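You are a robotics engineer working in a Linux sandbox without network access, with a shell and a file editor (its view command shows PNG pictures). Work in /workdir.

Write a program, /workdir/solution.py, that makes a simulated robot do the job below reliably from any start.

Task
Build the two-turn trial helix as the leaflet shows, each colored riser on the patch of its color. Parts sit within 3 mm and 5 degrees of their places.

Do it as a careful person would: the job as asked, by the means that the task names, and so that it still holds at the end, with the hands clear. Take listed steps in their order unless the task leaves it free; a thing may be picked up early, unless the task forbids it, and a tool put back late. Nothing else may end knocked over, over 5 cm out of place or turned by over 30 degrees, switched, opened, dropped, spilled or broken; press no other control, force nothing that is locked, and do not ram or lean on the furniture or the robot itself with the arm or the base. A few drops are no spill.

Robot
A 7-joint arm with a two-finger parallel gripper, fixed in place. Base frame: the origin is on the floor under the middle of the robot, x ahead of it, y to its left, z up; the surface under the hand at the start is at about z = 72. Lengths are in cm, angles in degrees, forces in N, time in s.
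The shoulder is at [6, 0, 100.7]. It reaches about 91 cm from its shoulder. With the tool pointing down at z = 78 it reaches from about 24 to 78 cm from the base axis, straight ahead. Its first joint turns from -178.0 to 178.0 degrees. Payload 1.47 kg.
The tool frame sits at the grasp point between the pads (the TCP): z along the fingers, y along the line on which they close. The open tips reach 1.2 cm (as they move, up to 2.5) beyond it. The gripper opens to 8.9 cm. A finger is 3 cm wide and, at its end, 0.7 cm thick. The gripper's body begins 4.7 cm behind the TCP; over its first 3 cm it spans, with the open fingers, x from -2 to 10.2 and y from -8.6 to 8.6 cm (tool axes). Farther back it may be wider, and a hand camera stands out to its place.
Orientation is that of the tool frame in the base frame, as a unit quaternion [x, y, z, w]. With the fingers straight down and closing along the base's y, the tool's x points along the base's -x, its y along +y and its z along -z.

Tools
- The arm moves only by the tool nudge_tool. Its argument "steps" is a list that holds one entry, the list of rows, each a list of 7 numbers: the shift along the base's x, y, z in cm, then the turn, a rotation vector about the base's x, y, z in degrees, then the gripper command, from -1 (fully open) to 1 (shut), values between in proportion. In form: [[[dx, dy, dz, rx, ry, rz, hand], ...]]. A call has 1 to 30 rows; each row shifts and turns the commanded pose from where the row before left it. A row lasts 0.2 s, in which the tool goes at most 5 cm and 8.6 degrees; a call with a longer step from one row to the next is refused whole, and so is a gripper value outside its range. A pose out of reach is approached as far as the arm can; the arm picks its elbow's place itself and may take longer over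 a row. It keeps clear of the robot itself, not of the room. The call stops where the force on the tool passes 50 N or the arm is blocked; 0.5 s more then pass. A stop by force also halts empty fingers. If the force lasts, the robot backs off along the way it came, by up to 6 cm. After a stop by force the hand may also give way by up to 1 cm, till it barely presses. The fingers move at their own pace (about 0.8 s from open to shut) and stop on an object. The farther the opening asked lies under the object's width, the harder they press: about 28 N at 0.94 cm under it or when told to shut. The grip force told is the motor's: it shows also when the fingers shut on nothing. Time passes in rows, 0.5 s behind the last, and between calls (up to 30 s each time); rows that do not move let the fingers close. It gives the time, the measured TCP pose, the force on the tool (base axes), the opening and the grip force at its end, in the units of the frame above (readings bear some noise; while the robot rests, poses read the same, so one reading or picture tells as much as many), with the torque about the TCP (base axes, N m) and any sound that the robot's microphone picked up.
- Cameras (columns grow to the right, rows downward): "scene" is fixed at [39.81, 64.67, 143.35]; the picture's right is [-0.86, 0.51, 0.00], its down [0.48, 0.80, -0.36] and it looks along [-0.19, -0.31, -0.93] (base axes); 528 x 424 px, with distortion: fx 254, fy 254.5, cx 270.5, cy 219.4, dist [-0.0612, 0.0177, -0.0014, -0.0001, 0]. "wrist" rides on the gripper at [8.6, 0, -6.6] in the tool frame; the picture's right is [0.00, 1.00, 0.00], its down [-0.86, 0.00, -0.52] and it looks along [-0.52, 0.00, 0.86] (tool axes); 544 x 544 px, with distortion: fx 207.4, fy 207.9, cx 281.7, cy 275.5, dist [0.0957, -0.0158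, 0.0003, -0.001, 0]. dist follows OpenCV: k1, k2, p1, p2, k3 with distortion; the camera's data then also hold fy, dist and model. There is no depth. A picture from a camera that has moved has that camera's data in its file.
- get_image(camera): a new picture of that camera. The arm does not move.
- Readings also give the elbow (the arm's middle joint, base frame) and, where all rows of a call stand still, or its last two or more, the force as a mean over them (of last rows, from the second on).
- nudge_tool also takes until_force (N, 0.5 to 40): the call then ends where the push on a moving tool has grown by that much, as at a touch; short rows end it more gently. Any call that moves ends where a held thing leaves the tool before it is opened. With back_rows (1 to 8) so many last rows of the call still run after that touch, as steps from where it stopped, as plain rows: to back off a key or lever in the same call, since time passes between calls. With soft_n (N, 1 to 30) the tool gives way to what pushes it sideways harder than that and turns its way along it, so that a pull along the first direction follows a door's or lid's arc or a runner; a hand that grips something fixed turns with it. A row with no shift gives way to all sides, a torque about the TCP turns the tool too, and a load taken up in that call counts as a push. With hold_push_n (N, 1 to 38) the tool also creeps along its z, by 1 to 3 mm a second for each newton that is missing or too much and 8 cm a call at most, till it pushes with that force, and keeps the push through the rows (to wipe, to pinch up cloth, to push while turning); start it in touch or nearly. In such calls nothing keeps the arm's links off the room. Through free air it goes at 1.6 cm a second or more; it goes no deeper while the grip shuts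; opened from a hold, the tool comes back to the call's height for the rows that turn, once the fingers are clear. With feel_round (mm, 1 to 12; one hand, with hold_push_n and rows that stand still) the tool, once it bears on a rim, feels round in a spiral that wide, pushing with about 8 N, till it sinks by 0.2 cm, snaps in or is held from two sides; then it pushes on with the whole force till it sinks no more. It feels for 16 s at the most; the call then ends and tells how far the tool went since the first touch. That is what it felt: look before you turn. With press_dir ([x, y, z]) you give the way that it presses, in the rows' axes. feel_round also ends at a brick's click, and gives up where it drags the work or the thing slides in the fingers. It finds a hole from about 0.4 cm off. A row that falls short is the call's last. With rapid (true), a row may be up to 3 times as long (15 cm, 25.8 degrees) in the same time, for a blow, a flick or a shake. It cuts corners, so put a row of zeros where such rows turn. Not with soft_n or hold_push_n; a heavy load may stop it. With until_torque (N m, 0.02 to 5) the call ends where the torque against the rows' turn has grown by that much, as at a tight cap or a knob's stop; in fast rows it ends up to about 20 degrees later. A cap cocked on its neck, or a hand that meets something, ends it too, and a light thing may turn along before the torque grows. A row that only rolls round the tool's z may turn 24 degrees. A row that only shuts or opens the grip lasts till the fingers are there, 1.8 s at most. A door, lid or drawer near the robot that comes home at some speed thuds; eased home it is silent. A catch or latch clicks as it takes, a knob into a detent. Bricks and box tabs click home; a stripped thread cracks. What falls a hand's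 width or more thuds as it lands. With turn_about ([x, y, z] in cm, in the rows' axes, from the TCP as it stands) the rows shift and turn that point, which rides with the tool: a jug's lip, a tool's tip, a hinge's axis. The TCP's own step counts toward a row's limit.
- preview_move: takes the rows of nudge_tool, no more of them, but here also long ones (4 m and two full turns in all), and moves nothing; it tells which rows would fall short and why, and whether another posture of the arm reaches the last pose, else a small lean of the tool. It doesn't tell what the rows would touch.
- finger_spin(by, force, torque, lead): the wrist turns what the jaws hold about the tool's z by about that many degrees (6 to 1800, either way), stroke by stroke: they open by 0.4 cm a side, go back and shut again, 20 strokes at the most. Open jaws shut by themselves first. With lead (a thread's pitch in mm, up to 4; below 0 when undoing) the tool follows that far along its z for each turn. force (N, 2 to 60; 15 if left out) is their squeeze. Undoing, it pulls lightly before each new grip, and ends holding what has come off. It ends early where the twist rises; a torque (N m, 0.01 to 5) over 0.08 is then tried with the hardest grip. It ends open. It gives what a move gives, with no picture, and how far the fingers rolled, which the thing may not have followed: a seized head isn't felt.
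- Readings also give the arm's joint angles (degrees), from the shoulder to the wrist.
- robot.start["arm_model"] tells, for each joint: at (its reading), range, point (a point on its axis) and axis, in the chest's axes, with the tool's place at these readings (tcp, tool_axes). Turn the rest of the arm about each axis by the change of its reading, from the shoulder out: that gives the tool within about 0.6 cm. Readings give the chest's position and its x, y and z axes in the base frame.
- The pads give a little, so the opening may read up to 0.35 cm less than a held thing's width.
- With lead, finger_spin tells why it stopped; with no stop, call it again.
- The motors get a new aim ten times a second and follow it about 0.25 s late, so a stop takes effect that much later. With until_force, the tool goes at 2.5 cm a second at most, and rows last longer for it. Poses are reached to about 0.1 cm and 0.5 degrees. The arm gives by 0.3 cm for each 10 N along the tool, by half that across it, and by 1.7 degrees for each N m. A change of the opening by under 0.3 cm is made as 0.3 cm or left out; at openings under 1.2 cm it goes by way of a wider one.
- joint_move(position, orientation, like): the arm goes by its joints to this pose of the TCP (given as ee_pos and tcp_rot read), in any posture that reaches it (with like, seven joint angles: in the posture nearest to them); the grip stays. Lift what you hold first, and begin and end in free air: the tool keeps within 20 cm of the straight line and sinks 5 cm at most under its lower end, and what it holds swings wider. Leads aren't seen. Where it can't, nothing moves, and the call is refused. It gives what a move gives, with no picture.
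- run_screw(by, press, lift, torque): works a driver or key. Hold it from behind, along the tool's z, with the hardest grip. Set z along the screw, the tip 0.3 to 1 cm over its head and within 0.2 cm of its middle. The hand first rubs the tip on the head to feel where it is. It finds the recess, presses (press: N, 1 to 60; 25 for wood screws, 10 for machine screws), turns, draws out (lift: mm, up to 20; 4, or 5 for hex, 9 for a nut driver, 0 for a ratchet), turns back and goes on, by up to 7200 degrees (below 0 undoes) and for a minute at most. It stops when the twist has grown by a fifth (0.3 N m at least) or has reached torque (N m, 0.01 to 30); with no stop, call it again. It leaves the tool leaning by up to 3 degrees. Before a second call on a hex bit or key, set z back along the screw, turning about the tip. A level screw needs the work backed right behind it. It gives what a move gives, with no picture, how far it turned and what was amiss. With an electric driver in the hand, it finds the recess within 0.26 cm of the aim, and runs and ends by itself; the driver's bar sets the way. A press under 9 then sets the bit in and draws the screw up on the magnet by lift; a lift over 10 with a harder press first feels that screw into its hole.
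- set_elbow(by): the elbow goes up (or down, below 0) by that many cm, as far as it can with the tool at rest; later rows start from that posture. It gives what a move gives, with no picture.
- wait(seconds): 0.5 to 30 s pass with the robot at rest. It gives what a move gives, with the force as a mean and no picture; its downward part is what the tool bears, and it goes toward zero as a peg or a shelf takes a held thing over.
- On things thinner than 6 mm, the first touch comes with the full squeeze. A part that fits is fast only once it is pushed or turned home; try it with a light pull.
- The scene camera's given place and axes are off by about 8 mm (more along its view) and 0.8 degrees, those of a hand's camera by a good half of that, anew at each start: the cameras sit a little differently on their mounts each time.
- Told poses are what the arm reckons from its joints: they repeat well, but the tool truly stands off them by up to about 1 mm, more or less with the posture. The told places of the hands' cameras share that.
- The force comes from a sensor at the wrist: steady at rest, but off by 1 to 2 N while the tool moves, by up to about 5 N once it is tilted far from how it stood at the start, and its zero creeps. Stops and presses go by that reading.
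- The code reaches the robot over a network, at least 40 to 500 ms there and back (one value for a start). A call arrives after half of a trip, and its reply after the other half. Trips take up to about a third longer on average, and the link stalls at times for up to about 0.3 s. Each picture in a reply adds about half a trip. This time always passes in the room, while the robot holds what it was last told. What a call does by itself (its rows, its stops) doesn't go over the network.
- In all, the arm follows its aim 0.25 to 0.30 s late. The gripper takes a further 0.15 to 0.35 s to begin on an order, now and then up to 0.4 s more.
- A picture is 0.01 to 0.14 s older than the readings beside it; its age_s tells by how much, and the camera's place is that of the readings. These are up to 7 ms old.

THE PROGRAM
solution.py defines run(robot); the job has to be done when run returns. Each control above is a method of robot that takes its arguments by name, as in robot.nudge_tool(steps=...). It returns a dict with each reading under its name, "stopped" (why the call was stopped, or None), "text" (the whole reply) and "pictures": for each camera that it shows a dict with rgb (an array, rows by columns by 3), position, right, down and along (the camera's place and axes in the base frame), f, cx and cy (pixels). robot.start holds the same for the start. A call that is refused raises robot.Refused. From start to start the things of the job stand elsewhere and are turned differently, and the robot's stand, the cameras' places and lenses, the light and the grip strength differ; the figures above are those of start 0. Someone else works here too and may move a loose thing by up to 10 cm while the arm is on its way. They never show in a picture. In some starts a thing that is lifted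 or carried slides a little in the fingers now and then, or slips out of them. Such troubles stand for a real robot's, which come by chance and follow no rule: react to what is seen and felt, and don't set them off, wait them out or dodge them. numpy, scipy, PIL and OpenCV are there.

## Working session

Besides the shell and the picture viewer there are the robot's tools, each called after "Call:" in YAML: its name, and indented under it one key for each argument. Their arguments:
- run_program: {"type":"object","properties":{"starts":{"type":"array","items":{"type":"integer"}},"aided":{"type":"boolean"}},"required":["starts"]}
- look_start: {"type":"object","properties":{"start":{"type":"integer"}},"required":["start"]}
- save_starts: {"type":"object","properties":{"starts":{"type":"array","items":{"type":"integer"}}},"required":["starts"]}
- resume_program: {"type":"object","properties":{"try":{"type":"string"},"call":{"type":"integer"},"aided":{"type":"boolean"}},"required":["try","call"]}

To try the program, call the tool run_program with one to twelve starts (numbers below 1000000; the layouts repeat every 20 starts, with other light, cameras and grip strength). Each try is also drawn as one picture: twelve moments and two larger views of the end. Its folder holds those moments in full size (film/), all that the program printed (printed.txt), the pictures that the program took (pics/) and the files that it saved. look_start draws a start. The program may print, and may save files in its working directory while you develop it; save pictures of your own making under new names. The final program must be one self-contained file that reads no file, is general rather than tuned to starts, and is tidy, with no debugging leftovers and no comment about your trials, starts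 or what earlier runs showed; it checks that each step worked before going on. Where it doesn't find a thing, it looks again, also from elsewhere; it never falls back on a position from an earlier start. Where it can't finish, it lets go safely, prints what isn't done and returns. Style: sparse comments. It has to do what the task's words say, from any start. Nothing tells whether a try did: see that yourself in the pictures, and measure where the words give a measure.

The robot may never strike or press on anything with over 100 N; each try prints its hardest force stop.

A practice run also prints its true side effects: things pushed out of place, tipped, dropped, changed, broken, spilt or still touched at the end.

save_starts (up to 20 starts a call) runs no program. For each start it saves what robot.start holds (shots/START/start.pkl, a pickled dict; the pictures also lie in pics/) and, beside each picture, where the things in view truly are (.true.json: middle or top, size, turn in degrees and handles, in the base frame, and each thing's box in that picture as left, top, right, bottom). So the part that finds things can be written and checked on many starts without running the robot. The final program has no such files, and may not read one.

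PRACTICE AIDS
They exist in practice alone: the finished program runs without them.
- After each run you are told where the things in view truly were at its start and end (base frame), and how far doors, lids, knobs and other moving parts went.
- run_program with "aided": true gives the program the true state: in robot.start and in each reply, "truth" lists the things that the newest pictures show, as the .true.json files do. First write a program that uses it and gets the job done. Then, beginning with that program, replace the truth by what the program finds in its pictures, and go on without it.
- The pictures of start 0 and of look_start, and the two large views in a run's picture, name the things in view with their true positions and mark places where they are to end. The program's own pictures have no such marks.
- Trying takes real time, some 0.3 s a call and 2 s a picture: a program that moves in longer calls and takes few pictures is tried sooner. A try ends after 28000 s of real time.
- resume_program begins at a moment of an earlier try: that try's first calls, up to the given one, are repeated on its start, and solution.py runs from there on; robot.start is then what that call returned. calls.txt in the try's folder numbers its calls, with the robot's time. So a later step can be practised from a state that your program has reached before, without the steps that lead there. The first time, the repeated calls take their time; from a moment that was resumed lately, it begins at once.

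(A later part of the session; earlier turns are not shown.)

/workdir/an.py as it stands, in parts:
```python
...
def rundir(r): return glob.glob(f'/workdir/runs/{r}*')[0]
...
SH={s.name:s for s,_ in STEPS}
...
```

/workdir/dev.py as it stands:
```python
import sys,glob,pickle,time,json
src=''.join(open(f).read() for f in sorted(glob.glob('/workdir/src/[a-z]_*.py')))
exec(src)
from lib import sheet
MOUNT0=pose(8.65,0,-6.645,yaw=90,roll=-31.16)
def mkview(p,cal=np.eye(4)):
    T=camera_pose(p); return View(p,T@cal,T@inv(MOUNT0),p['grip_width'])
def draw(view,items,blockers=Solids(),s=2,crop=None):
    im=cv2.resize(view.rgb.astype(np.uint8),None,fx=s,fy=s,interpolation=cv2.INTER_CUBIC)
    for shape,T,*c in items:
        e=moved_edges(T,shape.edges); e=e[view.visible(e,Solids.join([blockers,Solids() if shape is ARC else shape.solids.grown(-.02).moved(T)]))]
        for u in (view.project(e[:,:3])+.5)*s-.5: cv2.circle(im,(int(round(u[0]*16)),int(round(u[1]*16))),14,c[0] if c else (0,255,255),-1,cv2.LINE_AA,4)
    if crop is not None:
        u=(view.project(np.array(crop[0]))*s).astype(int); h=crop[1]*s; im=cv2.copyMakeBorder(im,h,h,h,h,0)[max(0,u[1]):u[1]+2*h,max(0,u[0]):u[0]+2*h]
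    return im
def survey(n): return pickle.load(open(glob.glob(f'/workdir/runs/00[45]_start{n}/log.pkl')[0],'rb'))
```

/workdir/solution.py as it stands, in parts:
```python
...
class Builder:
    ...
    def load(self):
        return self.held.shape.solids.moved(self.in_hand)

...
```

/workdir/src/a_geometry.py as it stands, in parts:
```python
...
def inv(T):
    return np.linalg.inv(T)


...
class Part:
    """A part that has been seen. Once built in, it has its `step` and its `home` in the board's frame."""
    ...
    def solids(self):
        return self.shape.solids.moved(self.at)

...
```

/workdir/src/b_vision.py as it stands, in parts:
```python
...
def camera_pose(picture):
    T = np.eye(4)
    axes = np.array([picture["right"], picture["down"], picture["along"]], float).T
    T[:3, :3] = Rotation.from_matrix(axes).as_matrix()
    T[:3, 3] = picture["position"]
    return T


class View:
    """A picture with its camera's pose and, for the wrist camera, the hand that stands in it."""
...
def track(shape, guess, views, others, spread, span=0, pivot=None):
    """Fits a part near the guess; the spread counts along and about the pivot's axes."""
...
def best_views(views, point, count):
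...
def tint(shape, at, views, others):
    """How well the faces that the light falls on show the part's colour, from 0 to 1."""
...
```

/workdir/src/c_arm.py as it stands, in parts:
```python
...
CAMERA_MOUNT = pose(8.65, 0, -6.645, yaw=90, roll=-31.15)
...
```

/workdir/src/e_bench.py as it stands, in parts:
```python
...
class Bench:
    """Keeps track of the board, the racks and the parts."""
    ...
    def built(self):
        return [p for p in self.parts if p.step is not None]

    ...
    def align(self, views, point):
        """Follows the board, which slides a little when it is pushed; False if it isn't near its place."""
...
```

```bash
cd /workdir && cat src/b_vision.py | sed -n 1,421p
```

```text
# ---------------------------------------------------------------- seeing

# The share of its edges by which a thing counts as found, and under which it counts as gone.
FOUND, GONE = 0.5, 0.36


def camera_pose(picture):
    T = np.eye(4)
    axes = np.array([picture["right"], picture["down"], picture["along"]], float).T
    T[:3, :3] = Rotation.from_matrix(axes).as_matrix()
    T[:3, 3] = picture["position"]
    return T


class View:
    """A picture with its camera's pose and, for the wrist camera, the hand that stands in it."""

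    def __init__(self, picture, camera, tool=None, opening=FULL_OPENING):
        self.rgb = np.asarray(picture["rgb"], np.float32)
        self.camera, self.tool, self.opening = camera, tool, opening
        self.focal = np.array([picture["f"], picture.get("fy", picture["f"])])
        self.centre = np.array([picture["cx"], picture["cy"]])
        self.dist = picture.get("dist", np.zeros(5))
        self.hand = Solids() if tool is None else hand_solids(opening).moved(tool)
        self.colours = {}

    def project(self, points):
        local = (points - self.camera[:3, 3]) @ self.camera[:3, :3]
        depth = np.maximum(local[..., 2], 1e-3)
        x, y = local[..., 0] / depth, local[..., 1] / depth
        r = x * x + y * y
        k1, k2, p1, p2, k3 = self.dist
        radial = np.where(r < 2.8, 1 + r * (k1 + r * (k2 + r * k3)), 10.0)
        bent = np.stack([x * radial + 2 * p1 * x * y + p2 * (r + 2 * x * x),
                         y * radial + p1 * (r + 2 * y * y) + 2 * p2 * x * y], -1)
        return np.clip(bent * self.focal + self.centre, -1e4, 1e4)

    def inside(self, pixels, border=5):
        return ((pixels > border) & (pixels < np.array(self.rgb.shape[1::-1]) - 1 - border)).all(-1)

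    def shows(self, points, blockers):
        seen = self.inside(self.project(points))
        seen[seen] = ~Solids.join([blockers, self.hand.grown(0.1)]).hide(self.camera[:3, 3], points[seen])
        return seen

    def hand_outlines(self):
        clouds = [self.project(Solids(T, half).skin(1.0)) for T, half in zip(self.hand.frames, self.hand.halves)]
        clouds = [pixels[self.inside(pixels, -150)].astype(np.int32) for pixels in clouds]
        return [cv2.convexHull(pixels) for pixels in clouds if len(pixels)]

    def colour(self, name):
        """How much each pixel looks like that colour, from 0 to 1."""
        if name not in self.colours:
            soft = cv2.GaussianBlur(self.rgb, (0, 0), 0.7) + 10
            a, b, spread_a, spread_b = CHROMA[name]
            like = np.exp(-0.5 * ((np.log(soft[..., 0] / soft[..., 1]) - a) / spread_a) ** 2
                          - 0.5 * ((np.log(soft[..., 2] / soft[..., 1]) - b) / spread_b) ** 2)
            light = soft.mean(2) / np.percentile(soft[::4, ::4].mean(2), 85)
            if name in ("white", "wood"):
                like *= np.minimum(light, 1.3) ** 2
            if name == "black":
                like *= np.clip(1.4 - 1.2 * light, 0, 1)
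            for outline in self.hand_outlines:
                cv2.fillConvexPoly(like, outline, float("nan"))
            self.colours[name] = like
        return self.colours[name]

    def ridges(self):
        """The picture's edges, blurred, as the cosine and sine of twice their direction."""
        soft = cv2.GaussianBlur(self.rgb, (0, 0), 0.8)
        gx, gy = (cv2.Sobel(soft, -1, *order) / (8 * soft.mean(2, keepdims=True) + 320) for order in ((1, 0), (0, 1)))
        doubled = np.dstack([(gy * gy - gx * gx).mean(2), (-2 * gx * gy).mean(2)])
        doubled /= np.linalg.norm(doubled, axis=2, keepdims=True) + 0.02 ** 2
        for outline in self.hand_outlines:
            cv2.fillConvexPoly(doubled, outline, (0, 0))
        return 2 * cv2.GaussianBlur(doubled, (0, 0), 2.2) - 1.4 * cv2.GaussianBlur(doubled, (0, 0), 7)

    def visible(self, edges, blockers):
        to_eye = unit(self.camera[:3, 3] - edges[:, :3])
        facing = np.stack([(edges[:, 6:9] * to_eye).sum(1), (edges[:, 9:12] * to_eye).sum(1)])
        grazing = ((facing > 0) & (facing < 0.1)).any(0)
        seen = (facing.max(0) > 0.15) & ~grazing & (np.abs((edges[:, 3:6] * to_eye).sum(1)) < 0.96)
        seen[seen] = self.shows(edges[seen, :3] + 0.12 * to_eye[seen], blockers)
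        return seen

    def profile(self, edges, reach):
        """Looks across each edge sample in half pixels: its pixel, its normal and the contrast on the way."""
        pixels = self.project(edges[:, :3])
        along = unit(self.project(edges[:, :3] + 0.01 * edges[:, 3:6]) - pixels)
        normal = np.c_[along[:, 1], -along[:, 0]]
        steps = np.arange(-reach - 1, reach + 1.01, 0.5)
        colours = 0
        for side in (-1, 0, 1):
            at = ((pixels + side * along)[:, None] + steps[:, None] * normal[:, None]).astype(np.float32)
            colours = colours + cv2.remap(self.rgb, at, None, cv2.INTER_CUBIC, borderMode=cv2.BORDER_REPLICATE) / 3
        change = colours[:, 2:] - colours[:, :-2]
        signed = np.where((edges[:, 12:] == WOOD_LEFT) & (reach > 3), change[..., 0] - change[..., 2], change.mean(2))
        slope = np.where(edges[:, 12:] == PLAIN, np.sqrt((change ** 2).mean(2)), np.maximum(signed, 0))
        return pixels, normal, slope, colours[:, 2:-2].mean(2) + 40

    def match(self, edges, reach):
        """The picture's edge nearest to each edge sample: pixel, normal, offset and contrast."""
        pixels, normal, slope, light = self.profile(edges, reach)
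        steps = np.arange(-reach, reach + 0.01, 0.5)
        before, here, after = slope[:, :-2], slope[:, 1:-1], slope[:, 2:]
        contrast = here / light * ((here >= before) & (here > after))
        appeal = contrast / (contrast + 0.05) * np.exp(-0.7 * (steps / reach) ** 2)
        peak = np.arange(len(edges)), appeal.argmax(1)
        bend = np.minimum(before[peak] - 2 * here[peak] + after[peak], -1e-6)
        offset = steps[peak[1]] + 0.25 * np.clip((before[peak] - after[peak]) / bend, -1, 1)
        return pixels + offset[:, None] * normal, normal, offset, contrast[peak]


def sharp(contrast):
    return np.clip((contrast - 0.012) / 0.04, 0, 1)


def support(normals, offsets, contrast, play):
    """How well each edge sample is borne out, if its picture may be off by `play` pixels as a whole."""
    shifts = play * np.array(list(itertools.product((-1, -0.5, 0, 0.5, 1), repeat=2)))
    shares = sharp(contrast) * np.exp(-((offsets - shifts @ normals.T) / 0.7) ** 2)
    return shares[shares.sum(1).argmax()]


def scan(profiles, slopes, spread):
    """Tries many small moves at once and gives the one that puts most edge samples on edges."""
    contrast = np.concatenate([slope[:, 1:-1] / light for _, _, slope, light in profiles]).astype(np.float32)
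    rows = np.random.default_rng(0).permutation(len(contrast))[:260]
    appeal, slopes = (contrast / (contrast + 0.06))[rows], slopes[rows]
    rng, moves, last = np.random.default_rng(0), np.zeros((1, len(spread))), appeal.shape[1] - 1
    for scatter, blur in ((1.1, 3.5), (0.4, 2.5), (0.18, 1.8), (0.08, 1.2)):
        noise = rng.normal(size=(1200, len(spread))) * spread * scatter
        moves = np.vstack([moves, moves[np.arange(len(noise)) % len(moves)] + noise])
        columns = np.clip(2 * moves @ slopes.T + last / 2 + 0.5, 0, last).astype(int)
        worth = gaussian_filter1d(appeal, blur)[np.arange(len(rows)), columns].mean(1)
        moves = moves[np.argsort(0.002 * ((moves / spread) ** 2).sum(1) - worth)[:40]]
    return moves[0]


def fit(edges, views, place, spread, blockers, span, reaches=()):
    """Finds the x for which the edges, posed by place(x, view), lie on the pictures' edges.

    It searches `span` pixels wide. Gives x, the share of the visible edge samples that the pictures
    bear out, and their number.
    """
    spread = np.array(spread, float)
    x = np.zeros(len(spread))

    def sighted():
        chosen = [(v, edges[v.visible(moved_edges(place(x, v), edges), blockers(place(x, v), v))]) for v in views]
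        return [(v, e) for v, e in chosen if len(e)]

    def across(method, reach):
        return [method(v, moved_edges(place(x, v), e), reach) for v, e in seen]

    def linearised(marks):
        def residuals(at):
            return np.concatenate([((v.project(carry(place(at, v), e[:, :3])) - m[0]) * m[1]).sum(1)
                                   for (v, e), m in zip(seen, marks)])

        start = residuals(x)
        return start, np.stack([(residuals(x + step) - start) / 0.01 for step in np.eye(len(x)) * 0.01], 1)

    seen = sighted()
    if seen and span:
        profiles = across(View.profile, span)
        x = scan(profiles, linearised(profiles)[1], spread)
        seen = sighted()
    if not seen:
        return x, 0.0, 0
    for reach in (*reaches, 4, 3, 2, 1.5):
        matches = across(View.match, reach)
        start, slopes = linearised(matches)
        trust, step = sharp(np.concatenate([m[3] for m in matches])), np.zeros(len(x))
        for scale in (0.6, 0.35, 0.2, 0.2):
            weights = trust / (1 + ((start + slopes @ step) / (scale * reach)) ** 2) ** 2
            step = -np.linalg.solve((slopes.T * weights) @ slopes + np.diag(spread ** -2),
                                    (slopes.T * weights) @ start + x / spread ** 2)
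        x = x + step
    shares = np.concatenate([support(*m[1:], 1.0 * (len(views) > 1)) for m in across(View.match, 2)])
    return x, shares.mean(), len(shares)


class Sighting:
    def __init__(self, at, score, count):
        self.at, self.score, self.count = at, score, count


def track(shape, guess, views, others, spread, span=0, pivot=None):
    """Fits a part near the guess; the spread counts along and about the pivot's axes."""
    pivot = guess if pivot is None else pivot
    rest = inv(pivot) @ guess

    def place(x, view=None):
        return pivot @ twist(x) @ rest

    def blockers(T, view):
        return Solids.join([others, shape.solids.grown(-0.03).moved(T)])

    x, score, count = fit(shape.edges, views, place, spread, blockers, span)
    return Sighting(place(x), score, count)


def propose(shape, views, frame, extent):
    """Likely upright poses of a part that stands at the frame's height, from its colours seen from above."""
    cell = 0.7 if shape is BOARD else 0.3
    xs, ys = (np.arange(-half - shape.size, half + shape.size, cell) for half in extent)
    plane = carry(raised(frame, shape.top), np.stack([*np.meshgrid(xs, ys), np.zeros((len(ys), len(xs)))], -1))
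    sums = np.zeros((len(shape.prints), *plane.shape[:2]), np.float32)
    total = np.full(plane.shape[:2], 0.01, np.float32)
    for view in views:
        pixels = view.project(plane).astype(np.float32)
        steep = unit(view.camera[:3, 3] - plane)[..., 2] ** 4
        likes = np.array([cv2.remap(view.colour(name), pixels, None, cv2.INTER_LINEAR, borderValue=float("nan"))
                          for name, _ in shape.prints])
        weight = steep * np.isfinite(likes[0])
        sums += np.nan_to_num(likes) * weight
        total += weight
    half = int((shape.size + 0.9) / cell)
    ticks = np.arange(-half, half + 1) * cell
    patch = np.stack([*np.meshgrid(ticks, ticks), np.zeros((len(ticks), len(ticks)))], -1)
    scores, yaws = np.full(total.shape, -np.inf), np.zeros(total.shape)
    for yaw in np.arange(0, 360 / len(shape.turns), 4 if shape.size > 5 else 10):
        response = 0
        for like, (_, weights) in zip(sums / total, shape.prints):
            w = weights(carry(pose(yaw=-yaw), patch))
            kernel = (w > 0) / (w > 0).sum() - (w < 0) / (w < 0).sum()
            response = response + cv2.filter2D(like, -1, kernel.astype(np.float32)) / len(shape.prints)
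        yaws[response > scores] = yaw
        scores = np.maximum(scores, response)
    scores[(np.abs(ys)[:, None] > extent[1]) | (np.abs(xs) > extent[0])] = -np.inf
    while scores.max() > 0.1:
        row, column = np.unravel_index(scores.argmax(), scores.shape)
        yield frame @ pose(xs[column], ys[row], yaw=yaws[row, column])
        scores[np.hypot(xs - xs[column], (ys - ys[row])[:, None]) < min(shape.size, 3.0)] = -np.inf


def best_views(views, point, count):
    around = point + np.array([(0, 0, 0), (2, 0, 0), (-2, 0, 0), (0, 2, 0), (0, -2, 0)])

    def worth(view):
        line = view.camera[:3, 3] - point
        return view.shows(around, Solids()).mean() ** 2 * line[2] / (line @ line)

    return [view for view in sorted(views, key=worth, reverse=True)[:count] if worth(view) > 0]


def slide_to_holes(at, views, others, span):
    """An arc fits its own circle anywhere; its two holes tell where on the circle it lies."""
    rings = np.concatenate([ring((x, y, z + ARC.top - RISE / 2)) for x, y, z in ARC.holes])
    slides = [at @ pose(*on_arc(RADIUS, a, ARC.top), yaw=a) for a in np.arange(-span, span + 0.1, 0.4)]
    edges = np.concatenate([moved_edges(T, rings) for T in slides])
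    votes = 0
    for view in views:
        _, _, offset, contrast = view.match(edges, 3)
        seen = view.shows(edges[:, :3], others)
        votes = votes + seen * np.minimum(contrast, 0.15) * np.exp(-(offset / 1.8) ** 2)
    return slides[np.reshape(votes, (len(slides), -1)).sum(1).argmax()]


def tint(shape, at, views, others):
    """How well the faces that the light falls on show the part's colour, from 0 to 1."""
    points, normals = carry(at, shape.faces[0]), shape.faces[1] @ at[:3, :3].T
    points, colour, likes = points[normals[:, 2] > 0.55], shape.prints[0][0], []
    for view in views:
        shown = view.shows(points, Solids.join([others, shape.solids.moved(at)]))
        columns, rows = view.project(points[shown]).round().astype(int).T
        likes.extend(view.colour(colour)[rows, columns])
    likes = np.array(likes)[np.isfinite(likes)]
    enough = {"white": 0.5, "wood": 0.12, "orange": 0.09}.get(colour, 0.25)
    return min(1.0, likes.mean() / enough) if len(likes) > 3 else 1.0


def taken(shape, at, solids):
    """Whether a part could not lie there, because something else does."""
    solids = solids.near(at[:3, 3], shape.size + 6)
    core = Solids(shape.solids.frames, np.maximum(shape.solids.halves - 0.4, 0.01)).skin(0.7)
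    return solids.clearance(carry(at, shape.skin)) < -0.55 or (solids.distances(carry(at, core)) < 0).mean() > 0.2


def best(*sightings):
    return max(sightings, key=lambda s: s.score)


def settle(shape, guess, views, others):
    """The best fit near a rough guess."""
    def attempt(start, spread, span):
        found = track(shape, start, views, others, spread, span, start @ middle)
        found.score *= tint(shape, found.at, views, others)
        return found

    middle = pose(z=shape.top)
    wide = (0.5, 0.5, 0.3, 1.5, 2, 3) if shape is ARC else (0.5, 0.5, 0.3, 4, 4, 6)
    near = attempt(guess, np.multiply(wide, 0.2), 6)
    if near.score > 0.8:
        return near
    found = best(near, attempt(guess, wide, 24))
    if shape is ARC:
        return best(found, attempt(slide_to_holes(found.at, views, others, 36), np.multiply(wide, 0.5), 10))
    for yaw, roll in itertools.product((0, -25, 25), (0, -18, 18)):
        if found.score < 0.7 and (yaw or roll):
            found = best(found, attempt(guess @ middle @ pose(yaw=yaw, roll=roll) @ inv(middle), wide, 24))
    found = best(found, attempt(found.at, wide, 10))
    return best(found, best_attitude(shape, [found.at], views, others)) if FOUND < found.score < 0.75 else found


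def track_in_hand(shape, guess, view):
    """Fits a held part, which can slide between the pads and turn about their common axis."""
    def attempt(start):
        return track(shape, start, [view], Solids(), (0.4, 0.1, 0.3, 1.0, 4, 2 if shape is ARC else 1.0), 30, view.tool)

    steady = track(shape, guess, [view], Solids(), (0.025, 0.1, 0.025, 1.0, 0.5, 1.0), 0, view.tool)
    found = attempt(guess)
    if shape is ARC:
        found = best(found, attempt(slide_to_holes(found.at, [view], Solids(), 12)))
    for x, z, pitch in itertools.product((0, -0.9, 0.9), (0, 0.6), (0, -12, 12)):
        if max(found.score, steady.score) < 0.7:
            found = best(found, attempt(view.tool @ pose(x, 0, z, pitch=pitch) @ inv(view.tool) @ guess))
    return steady if steady.score > found.score - (0.08 if shape.size < 3 else 0.0) else found


# ---------------------------------------------------------------- finding a part that has tumbled

def spread_out(points, count):
    """Indices of points that lie far apart."""
    chosen, distances = [0], np.full(len(points), np.inf)
    while len(chosen) < min(count, len(points)):
        distances = np.minimum(distances, np.linalg.norm(points - points[chosen[-1]], axis=1))
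        chosen.append(int(distances.argmax()))
    return np.array(chosen)


def sphere(count):
    """Evenly spread directions, from straight up to straight down."""
    z, angle = 1 - (2 * np.arange(count) + 1) / count, 2.39996 * np.arange(count)
    return np.c_[np.sqrt(1 - z * z) * np.cos(angle), np.sqrt(1 - z * z) * np.sin(angle), z]


DIRECTIONS = sphere(72)[:36]


def evidence(shape, views, known, corner, counts, cell):
    """For each voxel: how much the views show an edge along each direction there, and the part's colour."""
    maps = [np.dstack([view.ridges(), np.minimum(view.colour(shape.prints[0][0]), 1)]) for view in views]
    xs, ys = np.meshgrid(np.arange(counts[0]) * cell, np.arange(counts[1]) * cell, indexing="ij")
    fields = np.zeros((len(DIRECTIONS) + 1, counts[2], *xs.shape), np.int16)
    for level in range(counts[2]):
        points = carry(corner, np.stack([xs, ys, np.full(xs.shape, level * cell)], -1))
        tensor, colours = 0, []
        for view, image in zip(views, maps):
            found = cv2.remap(image, view.project(points).astype(np.float32), None, cv2.INTER_LINEAR,
                              borderValue=(0, 0, float("nan")))
            ray = unit(points - view.camera[:3, 3])
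            right = unit(np.cross(view.camera[:3, 1], ray))
            u, w = ((axis @ corner[:3, :3] @ DIRECTIONS.T).astype(np.float32) for axis in (right, np.cross(ray, right)))
            tensor = tensor + found[..., :1] * (u * u - w * w) + found[..., 1:2] * 2 * u * w
            colours.append(np.nan_to_num(found[..., 2], nan=0.3))
        layer = np.dstack([tensor / len(views), np.sort(colours, axis=0)[1:-2].mean(0) - 0.3])
        slab = known.only(np.abs(known.frames[:, 2, 3] - points[0, 0, 2]) < known.extents()[:, 2] + 0.4)
        room = slab.distances(points.reshape(-1, 3)).reshape(*xs.shape, 1)
        layer = np.where(room < -0.35, -0.5, np.where(room < 0.2, np.minimum(layer, 0.1), layer))
        fields[:, level] = np.moveaxis(layer, 2, 0) * 200
    return fields


def sweep(shape, views, known, frame, extent):
    """Tries a part in all attitudes and places over the frame's plane; gives the likeliest poses."""
    cell, step = (0.3, 22) if shape.size < 3 else (0.4, 13 if shape.size < 5 else 10)
    margin = int((shape.size + 1.5) / cell)
    nx, ny, nz = (np.array([2 * extent, 2 * extent, 13]) / cell).astype(int)
    corner = frame @ pose(*(np.array([-extent, -extent, 0]) - margin * cell))
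    fields = evidence(shape, views, known, corner, np.array([nx, ny, nz]) + 2 * margin, cell)
    edges = moved_edges(inv(shape.centre), shape.edges)
    faces, normals = carry(inv(shape.centre), shape.faces[0]), shape.faces[1]
    results = []
    for up in sphere(int(41253 / step ** 2)):
        if (len(shape.turns) > 1 and up[1] < -0.1) or (shape is ARC and (abs(up[1]) > 0.7 or up[2] < 0.4)):
            continue
        tilt = Rotation.align_vectors([UP], [up])[0].as_matrix()
        shown = edges[np.maximum(edges[:, 6:9] @ up, edges[:, 9:12] @ up) > 0.2]
        shown = shown[~shape.solids.moved(inv(shape.centre)).hide(100 * up, shown[:, :3] + 0.15 * up)]
        shown, lit = shown[spread_out(shown[:, :3], 56)], faces[normals @ up > 0.55]
        points = np.vstack([shown[:, :3], lit[spread_out(lit, 8 if shape is ARC else 20)]])
        for yaw in np.arange(0, 360, step):
            T = pose(yaw=yaw)
            T[:3, :3] = T[:3, :3] @ tilt
            channels = np.full(len(points), len(DIRECTIONS))
            channels[:len(shown)] = np.abs(shown[:, 3:6] @ T[:3, :3].T @ DIRECTIONS.T).argmax(1)
            total = np.zeros((nz, nx, ny), np.int16)
            for channel, (i, j, k) in zip(channels, np.round(carry(T, points) / cell).astype(int) + margin):
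                total += fields[channel, k:k + nz, i:i + nx, j:j + ny]
            k, i, j = np.unravel_index(total.argmax(), total.shape)
            results.append((total[k, i, j], corner @ pose(*(np.array([i, j, k]) + margin) * cell) @ T))
    poses = []
    for _, T in sorted(results, key=lambda result: -result[0]):
        alike = (close(T @ turn, other, 1.0, 1.5 * step) for other in poses for turn in shape.turns)
        if len(poses) < 24 and not any(alike):
            poses.append(T)
    return [T @ inv(shape.centre) for T in poses]


def best_attitude(shape, guesses, views, others):
    """The best fit from several rough guesses, also with the part turned over."""
    def attempt(start, span):
        found = track(shape, start, views, others, (0.3, 0.3, 0.3, 5, 5, 5), span, start @ shape.centre)
        found.score *= 0 if taken(shape, found.at, others) else tint(shape, found.at, views, others)
        return found

    def weight(found):
        return (found.score - (0.4 if lean(found.at) < 120 else 0.44)) * found.count

    found = max((attempt(guess, 10) for guess in guesses), key=weight)
    if shape is ARC:
        turned = [pose(*on_arc(RADIUS, a)[:2], RISE * a / 90, a) for a in range(-12, 13, 3)]
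    else:
        rolls = (0, 90, 180, 270) if shape.size < 3 or shape.top > 3 else (0, 180)
        turned = [shape.centre @ pose(roll=roll) @ inv(shape.centre) for roll in rolls]
    return max(found, *(attempt(found.at @ T, 8) for T in turned), key=weight)
```

```bash
cd /workdir && ls runs | tail -50 | tr '\n' ' '; d=$(ls -d runs/025*249* 2>/dev/null | head -1); echo $d; ls $d | head; sed -n 552,575p $d/calls.txt | cut -c1-260; cat t_droop.py
```

```text
021_start57 021_start58 021_start61 021_start64 021_start65 021_start67 021_start79 021_start80 022_start81 022_start82 022_start83 022_start84 022_start85 022_start86 022_start88 022_start89 022_start90 022_start92 022_start93 022_start96 023_start96 024_start100 024_start101 024_start102 024_start103 024_start104 024_start105 024_start106 024_start107 024_start108 024_start109 024_start110 024_start111 025_start112 025_start113 025_start114 025_start115 025_start116 025_start117 025_start118 025_start119 025_start236 025_start249 025_start339 025_start425 026_start249 027_start249 028_start249 029_start249 030_start249 runs/025_start249
calls.txt
film
film.png
pics
printed.txt
solution.py
552 860.2 s nudge_tool
553 861.4 s nudge_tool
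554 861.5 s get_image
555 863.8 s nudge_tool
556 864.8 s nudge_tool
557 867.5 s nudge_tool
558 868.9 s nudge_tool
559 870.0 s nudge_tool
560 871.6 s nudge_tool
561 872.6 s nudge_tool
562 873.9 s joint_move
563 880.6 s nudge_tool
564 882.4 s nudge_tool
565 883.9 s joint_move
566 884.9 s nudge_tool
567 885.0 s get_image
568 887.7 s nudge_tool
569 887.8 s get_image
570 889.8 s nudge_tool
571 894.4 s nudge_tool
572 894.5 s get_image
573 896.1 s nudge_tool
574 897.5 s nudge_tool
575 899.2 s nudge_tool
import glob,re,os
rows=[]
for d in sorted(glob.glob('runs/01[569]_*/dbg.txt')+glob.glob('runs/02[0-9]_*/dbg.txt')+glob.glob('runs/03[0-9]_*/dbg.txt')):
    L=open(d).read().split('\n')
    for i,l in enumerate(L):
        m=re.search(r'hold roadbe ([\d.]+) \((\S+) (\S+) (\S+)\) leans (\d+) (\d+)(.*)',l)
        if m:
            nxt=[x for x in L[i+1:i+8] if 'in hand' in x or '!!!' in x or 'DROP' in x or '===' in x][:1]
            rows.append((abs(float(m[3])),os.path.basename(os.path.dirname(d)),m[1],m[2],m[3],m[4],m[5],m[6],'PARK' if 'PARK' in l else '',nxt[0][13:] if nxt else ''))
rows.sort(reverse=True)
print(len(rows))
for r in rows[:50]: print(*r[1:])
```

```bash
cd /workdir && cat runs/025_start249/printed.txt | cut -c1-220 | head -70; sed -n 575,760p runs/025_start249/calls.txt | grep -c get_image; cat mk.sh
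```

```text
Trying again: the roadbed arc does not sit in its place.
Trying again: the roadbed arc is no longer in its place.
Trying again: the roadbed arc does not sit in its place.
Trying again: the roadbed arc is no longer in its place.
Trying again: the roadbed arc does not sit in its place.
Trying again: the roadbed arc is no longer in its place.
Trying again: the roadbed arc does not sit in its place.
Trying again: the roadbed arc is no longer in its place.
Trying again: the roadbed arc does not sit in its place.
Trying again: the roadbed arc is no longer in its place.
Trying again: the roadbed arc does not sit in its place.
Trying again: the roadbed arc is no longer in its place.
Trying again: the roadbed arc does not sit in its place.
Trying again: the roadbed arc is no longer in its place.
Stopped: one step has failed too often.
Not built in: roadbed arc (part 18), track bumper (part 19).
46
#!/bin/sh
cd /workdir
if [ "$1" = final ]; then cat src/[a-z]_*.py > solution.py; else cat src/[a-z]_*.py dbg.py $1 > solution.py; fi
python3 -c "import ast;exec(open('solution.py').read())" && wc -l solution.py
```

View /workdir/runs/025_start249/film.png

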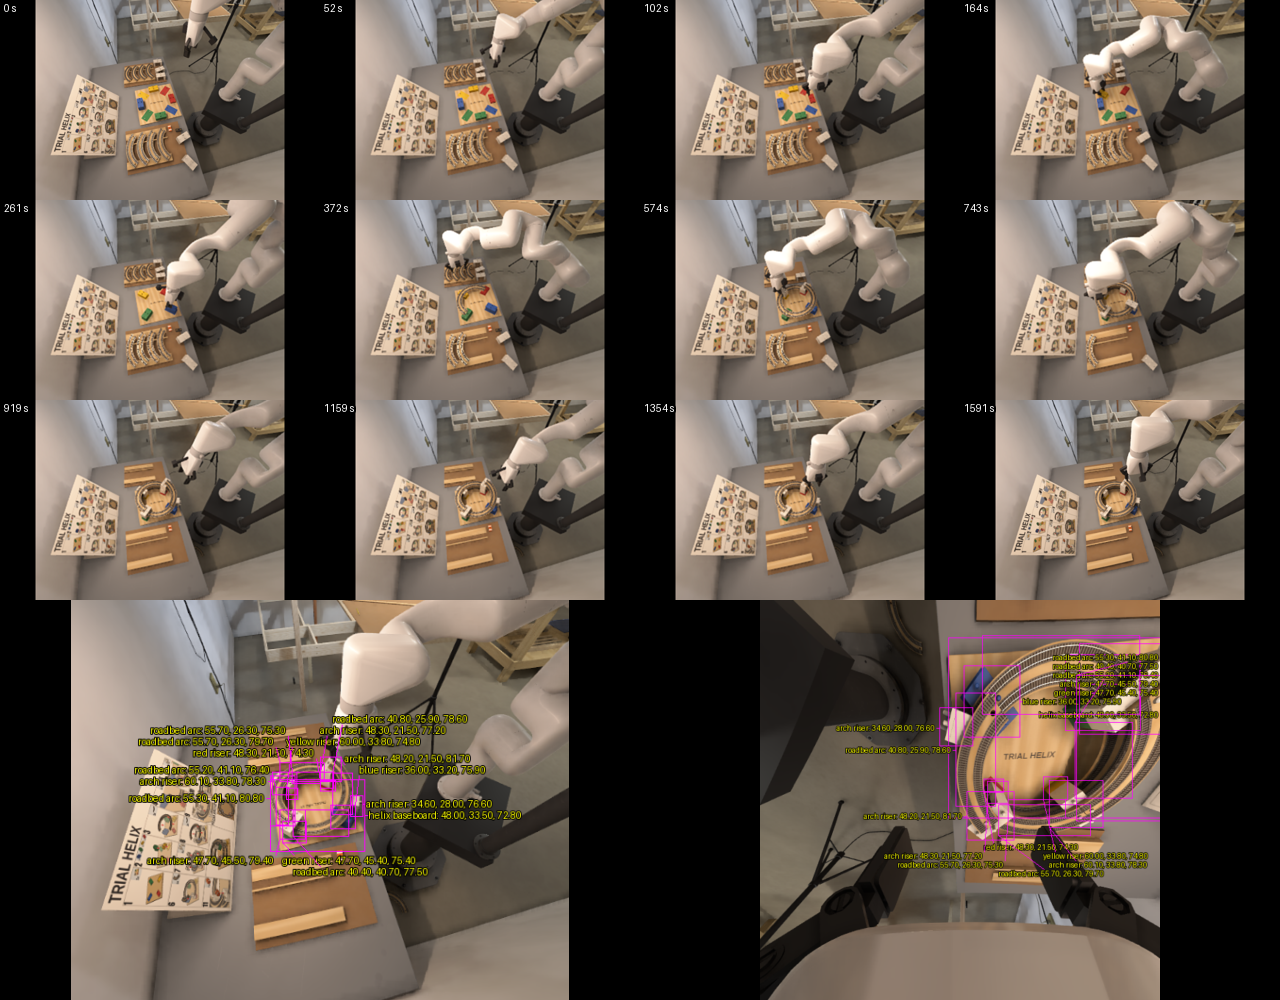

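```bash
cd /workdir && cat pics.py; cat an.py | head -60; ls t_*.py; ls runs/025_start249/pics | tail -50 | tr '\n' ' '; python3 - <<'E'
import pickle
src=open('solution.py').read(); exec(src)
s=pickle.load(open('st249.pkl','rb')); print(type(s)); 
print(s.keys() if hasattr(s,'keys') else [type(x) for x in s])
E
```

```text
# python3 pics.py RUN a b [cols size] -> v/b.png ; pictures by index in the folder
from an import *
r=sys.argv[1]
fs=sorted((f for f in glob.glob(rundir(r)+'/pics/*_wrist.png') if '/000_' not in f),key=lambda f:int(os.path.basename(f).split('_')[0]))
calls=[int(l.split()[0]) for l in open(rundir(r)+'/calls.txt') if 'get_image' in l]
a,b=int(sys.argv[2]),int(sys.argv[3]); ims=[]
for c,f_ in zip(calls,fs):
    if a<=c<=b:
        im=load(f_)['rgb'].copy(); cv2.putText(im,str(c),(5,25),0,.8,(255,255,0),2); ims.append(im)
print(len(fs),len(calls),len(ims))
sheet(ims,'v/b.png',int(sys.argv[4]) if len(sys.argv)>4 else 5,int(sys.argv[5]) if len(sys.argv)>5 else 380)
from dev import *
from lib import load
import os
def rundir(r): return glob.glob(f'/workdir/runs/{r}*')[0]
def snaps(r): return pickle.load(open(rundir(r)+'/dbg.pkl','rb'))
def pic(r,c,S=None):
    S=S or snaps(r); k=[x[1] for x in S if x[0]=='look'].index(c)
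    fs=sorted((f for f in glob.glob(rundir(r)+'/pics/*.png') if '/000_' not in f),key=lambda f:int(os.path.basename(f).split('_')[0]))
    return load(fs[k])
SH={s.name:s for s,_ in STEPS}
def viewat(r,c,S=None):
    S=S or snaps(r); s=[x for x in S if x[0]=='look' and x[1]==c][0][2]; p=pic(r,c,S); T=camera_pose(p)
    return View(p,T@s['err'],T@inv(s['mount']),s['opening']),s
def f(v,n=2): return '('+' '.join(f'{x:.{n}f}' for x in np.ravel(v))+')'
def dd(A,B):
    D=inv(A)@B; return f(D[:3,3])+f(Rotation.from_matrix(D[:3,:3]).as_rotvec(degrees=True),1)
t_a.py
t_b.py
t_b2.py
t_basin.py
t_blk.py
t_board.py
t_cal.py
t_cal2.py
t_col.py
t_det.py
t_det2.py
t_droop.py
t_end.py
t_f.py
t_far.py
t_inh.py
t_ins.py
t_j.py
t_plan.py
t_plan2.py
t_survey.py
t_sweep.py
t_tint.py
892_wrist.json 892_wrist.png 895_wrist.json 895_wrist.png 899_wrist.json 899_wrist.png 904_wrist.json 904_wrist.png 909_wrist.json 909_wrist.png 912_wrist.json 912_wrist.png 916_wrist.json 916_wrist.png 919_wrist.json 919_wrist.png 926_wrist.json 926_wrist.png 929_wrist.json 929_wrist.png 938_wrist.json 938_wrist.png 940_wrist.json 940_wrist.png 943_wrist.json 943_wrist.png 947_wrist.json 947_wrist.png 952_wrist.json 952_wrist.png 955_wrist.json 955_wrist.png 959_wrist.json 959_wrist.png 964_wrist.json 964_wrist.png 969_wrist.json 969_wrist.png 972_wrist.json 972_wrist.png 975_wrist.json 975_wrist.png 979_wrist.json 979_wrist.png 986_wrist.json 986_wrist.png 989_wrist.json 989_wrist.png 998_wrist.json 998_wrist.png <class 'dict'>
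dict_keys(['board', 'table', 'slots', 'err', 'parts'])
```

```bash
cd /workdir && grep get_image runs/025_start249/calls.txt | awk '$1>560{printf "%s(%s) ",$1,$2}'; echo; cat dev.py; python3 pics.py 025_start249 567 640 6 310
```

```text
567(885.0) 569(887.8) 572(894.5) 576(899.3) 580(908.7) 583(911.2) 588(920.1) 594(927.1) 599(932.0) 602(935.1) 606(939.5) 609(942.5) 615(981.6) 618(984.1) 627(996.5) 629(998.4) 632(1004.5) 634(1005.9) 636(1007.9) 639(1014.0) 641(1015.4) 643(1017.4) 646(1023.4) 650(1028.0) 655(1039.5) 658(1042.0) 662(1049.6) 667(1054.8) 672(1059.6) 675(1062.8) 678(1065.9) 681(1068.9) 688(1109.4) 691(1111.9) 700(1124.3) 702(1126.4) 705(1132.6) 709(1137.7) 714(1149.0) 717(1151.5) 721(1159.0) 726(1164.6) 731(1169.5) 734(1172.6) 738(1176.9) 741(1179.9) 747(1218.9) 750(1221.5) 759(1233.9) 761(1235.7) 764(1241.8) 768(1246.6) 773(1257.9) 776(1260.4) 780(1268.0) 785(1273.5) 790(1278.3) 793(1281.5) 797(1285.8) 800(1288.9) 806(1327.8) 809(1330.4) 818(1342.4) 820(1344.2) 823(1350.3) 827(1355.3) 832(1366.8) 835(1369.3) 839(1376.8) 844(1382.4) 849(1387.2) 852(1390.4) 856(1394.7) 859(1397.8) 865(1436.8) 868(1439.4) 877(1451.2) 879(1453.1) 882(1459.3) 886(1463.9) 891(1475.2) 894(1477.8) 898(1485.5) 903(1491.0) 908(1495.8) 911(1499.0) 914(1502.1) 917(1505.1) 924(1545.7) 927(1548.3) 936(1560.2) 938(1562.1) 941(1569.2) 945(1574.0) 950(1585.7) 953(1588.4) 
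import sys,glob,pickle,time,json
src=''.join(open(f).read() for f in sorted(glob.glob('/workdir/src/[a-z]_*.py')))
exec(src)
from lib import sheet
MOUNT0=pose(8.65,0,-6.645,yaw=90,roll=-31.16)
def mkview(p,cal=np.eye(4)):
    T=camera_pose(p); return View(p,T@cal,T@inv(MOUNT0),p['grip_width'])
def draw(view,items,blockers=Solids(),s=2,crop=None):
    im=cv2.resize(view.rgb.astype(np.uint8),None,fx=s,fy=s,interpolation=cv2.INTER_CUBIC)
    for shape,T,*c in items:
        e=moved_edges(T,shape.edges); e=e[view.visible(e,Solids.join([blockers,Solids() if shape is ARC else shape.solids.grown(-.02).moved(T)]))]
        for u in (view.project(e[:,:3])+.5)*s-.5: cv2.circle(im,(int(round(u[0]*16)),int(round(u[1]*16))),14,c[0] if c else (0,255,255),-1,cv2.LINE_AA,4)
    if crop is not None:
        u=(view.project(np.array(crop[0]))*s).astype(int); h=crop[1]*s; im=cv2.copyMakeBorder(im,h,h,h,h,0)[max(0,u[1]):u[1]+2*h,max(0,u[0]):u[0]+2*h]
    return im
def survey(n): return pickle.load(open(glob.glob(f'/workdir/runs/00[45]_start{n}/log.pkl')[0],'rb'))
220 220 20
```

View /workdir/v/b.png

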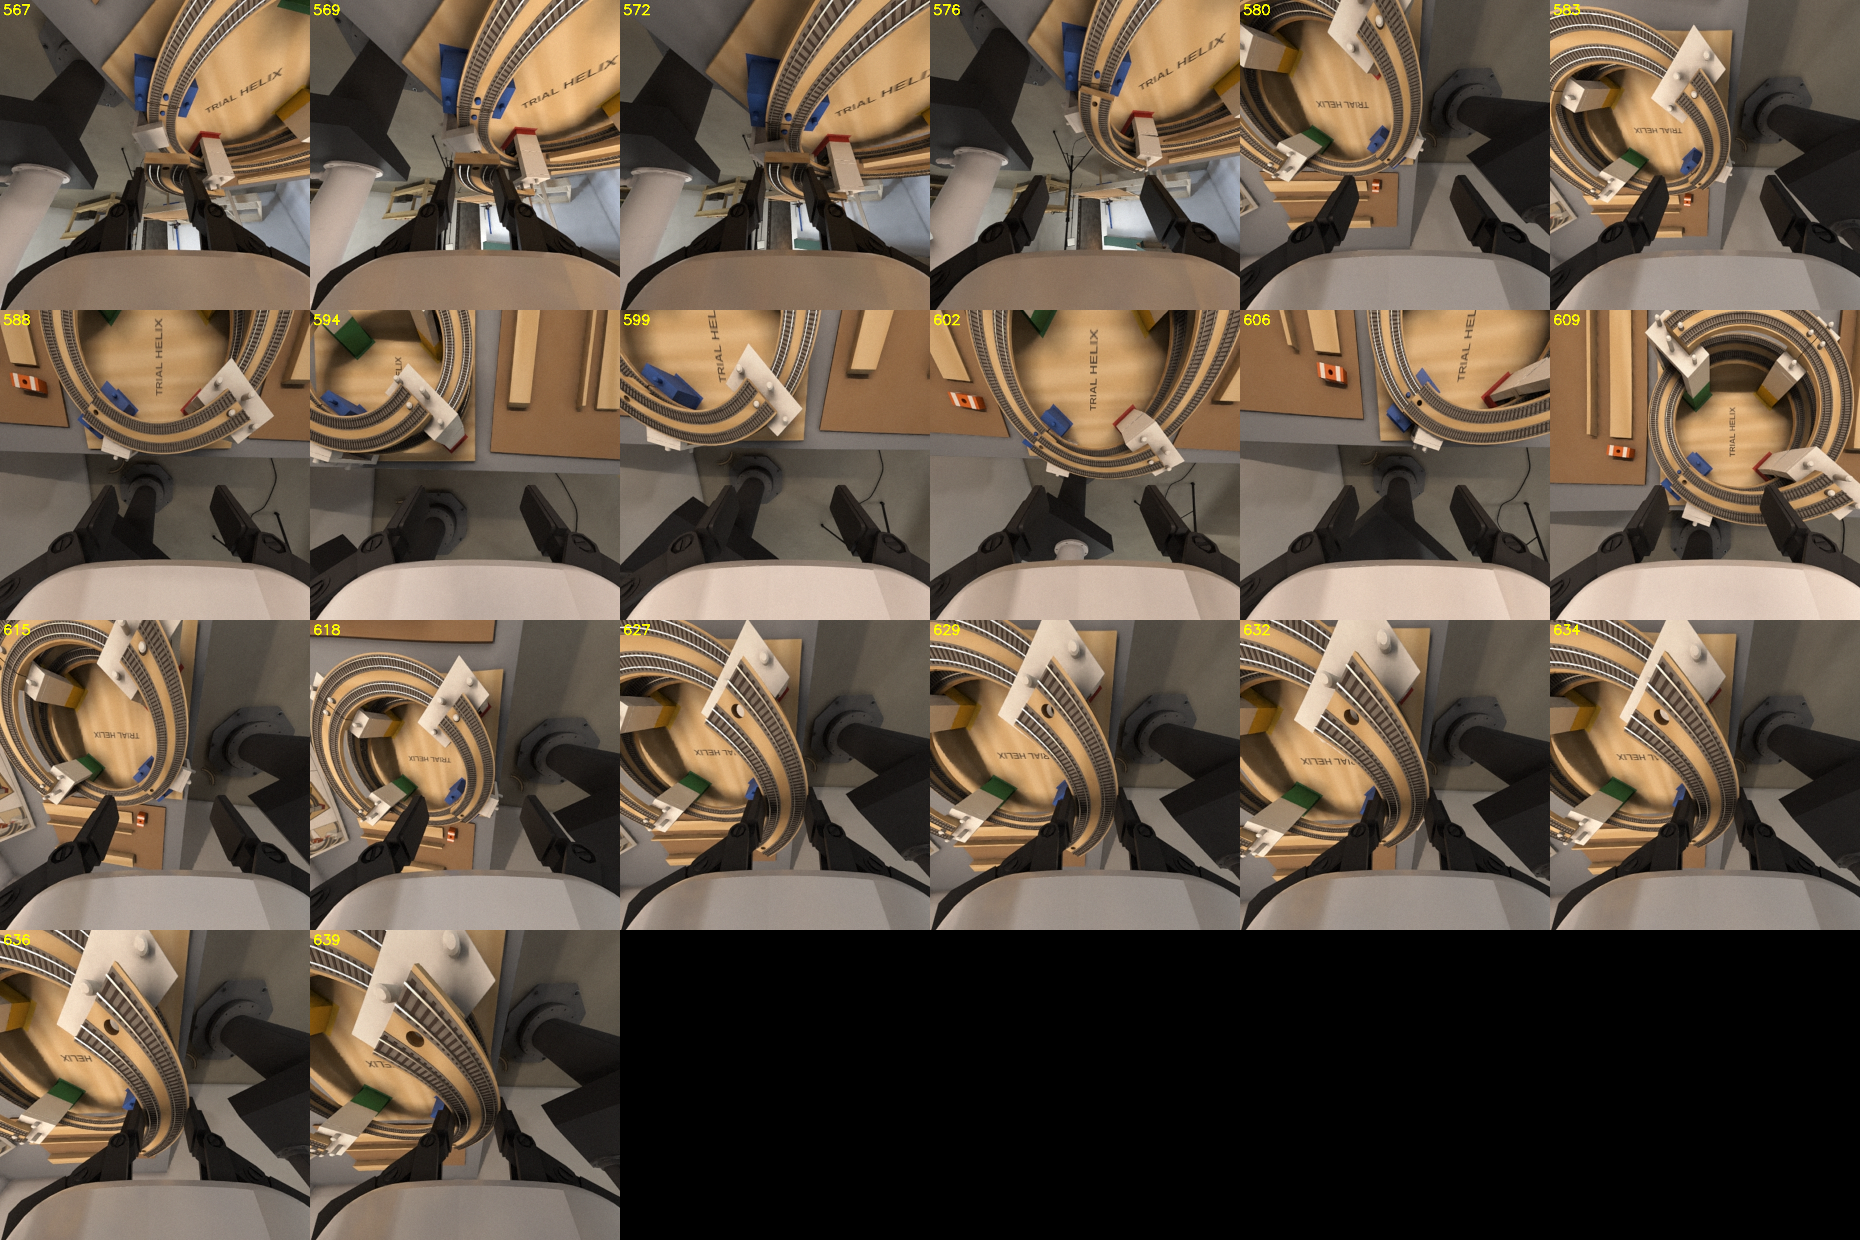

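```bash
cd /workdir && export OMP_NUM_THREADS=1 OPENBLAS_NUM_THREADS=1 && cat > t_rev.py <<'E'
from an import *
s=pickle.load(open('st249.pkl','rb'))
r='025_start249'
fs=sorted((f_ for f_ in glob.glob(rundir(r)+'/pics/*_wrist.png') if '/000_' not in f_),key=lambda f:int(os.path.basename(f).split('_')[0]))
calls=[int(l.split()[0]) for l in open(rundir(r)+'/calls.txt') if 'get_image' in l]
P=dict(zip(calls,fs))
class A: pass
print(s['parts'][0])
for cs in ([588,594,599,602,606,609],[662,667,672,675,678,681]):
    b=Bench(A()); b.board,b.table,b.slots=s['board'],s['table'],s['slots']
    for name,at,step,home in s['parts']:
        p=Part(SH[name],at); p.step,p.home=step,home; b.parts.append(p)
    views=[]
    for c in cs:
        p=load(P[c]); T=camera_pose(p); views.append(View(p,T@s['err'],T@inv(CAMERA_MOUNT),8.87))
    print(b.align(views,b.board[:3,3]))
    for part in b.built():
        near,others=best_views(views,part.middle,3),b.solids(part)
        d=min((np.linalg.norm(part.middle-v.camera[:3,3]) for v in near),default=99)
        found=track(part.shape,part.at,near,others,(0.15,0.15,0.05,0.7,0.7,1.5),8)
        print(part.step,part.shape.name,round(d),round(found.score,2),round(tint(part.shape,found.at,near,others),2),found.count,round(found.count/len(near)/len(part.shape.edges),2))
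E
python3 t_rev.py
```

```text
('roadbed arc', array([[ 7.18488916e-01, -6.95488196e-01,  8.35749753e-03,
         4.28786353e+01],
       [ 6.95475867e-01,  7.18533578e-01,  4.77655838e-03,
         6.96218850e+01],
       [-9.32718258e-03,  2.38053359e-03,  9.99953667e-01,
         7.32801271e+01],
       [ 0.00000000e+00,  0.00000000e+00,  0.00000000e+00,
         1.00000000e+00]]), None, False)
True
0 red riser 24 0.83 1.0 32 0.07
1 yellow riser 30 0.82 1.0 66 0.21
2 green riser 26 0.85 1.0 93 0.27
3 blue riser 20 0.64 1.0 39 0.07
4 roadbed arc 26 0.81 0.53 72 0.08
5 roadbed arc 28 0.81 0.49 76 0.24
6 roadbed arc 21 0.91 1.0 99 0.11
7 feeder terminal 22 0.0 1.0 0 0.0
8 arch riser 19 0.66 1.0 61 0.09
9 roadbed arc 19 0.22 1.0 349 0.37
10 arch riser 26 0.92 1.0 60 0.26
11 arch riser 23 0.94 1.0 73 0.31
12 arch riser 16 0.35 0.21 203 0.29
13 roadbed arc 22 0.87 1.0 241 0.26
14 roadbed arc 25 0.81 1.0 111 0.35
15 roadbed arc 18 0.22 1.0 339 0.36
16 arch riser 15 0.43 1.0 229 0.33
True
0 red riser 24 0.81 1.0 41 0.09
1 yellow riser 29 0.83 1.0 57 0.18
2 green riser 26 0.84 1.0 94 0.27
3 blue riser 20 0.53 1.0 26 0.05
4 roadbed arc 25 0.81 0.54 68 0.07
5 roadbed arc 28 0.83 0.49 76 0.24
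6 roadbed arc 22 0.9 1.0 103 0.11
7 feeder terminal 22 0.0 1.0 0 0.0
8 arch riser 20 0.69 1.0 78 0.11
9 roadbed arc 19 0.26 1.0 309 0.33
10 arch riser 26 0.96 1.0 44 0.19
11 arch riser 23 0.95 1.0 74 0.32
12 arch riser 16 0.36 0.2 201 0.29
13 roadbed arc 22 0.86 1.0 236 0.25
14 roadbed arc 25 0.82 1.0 114 0.36
15 roadbed arc 18 0.22 1.0 250 0.4
16 arch riser 15 0.48 1.0 244 0.35
```

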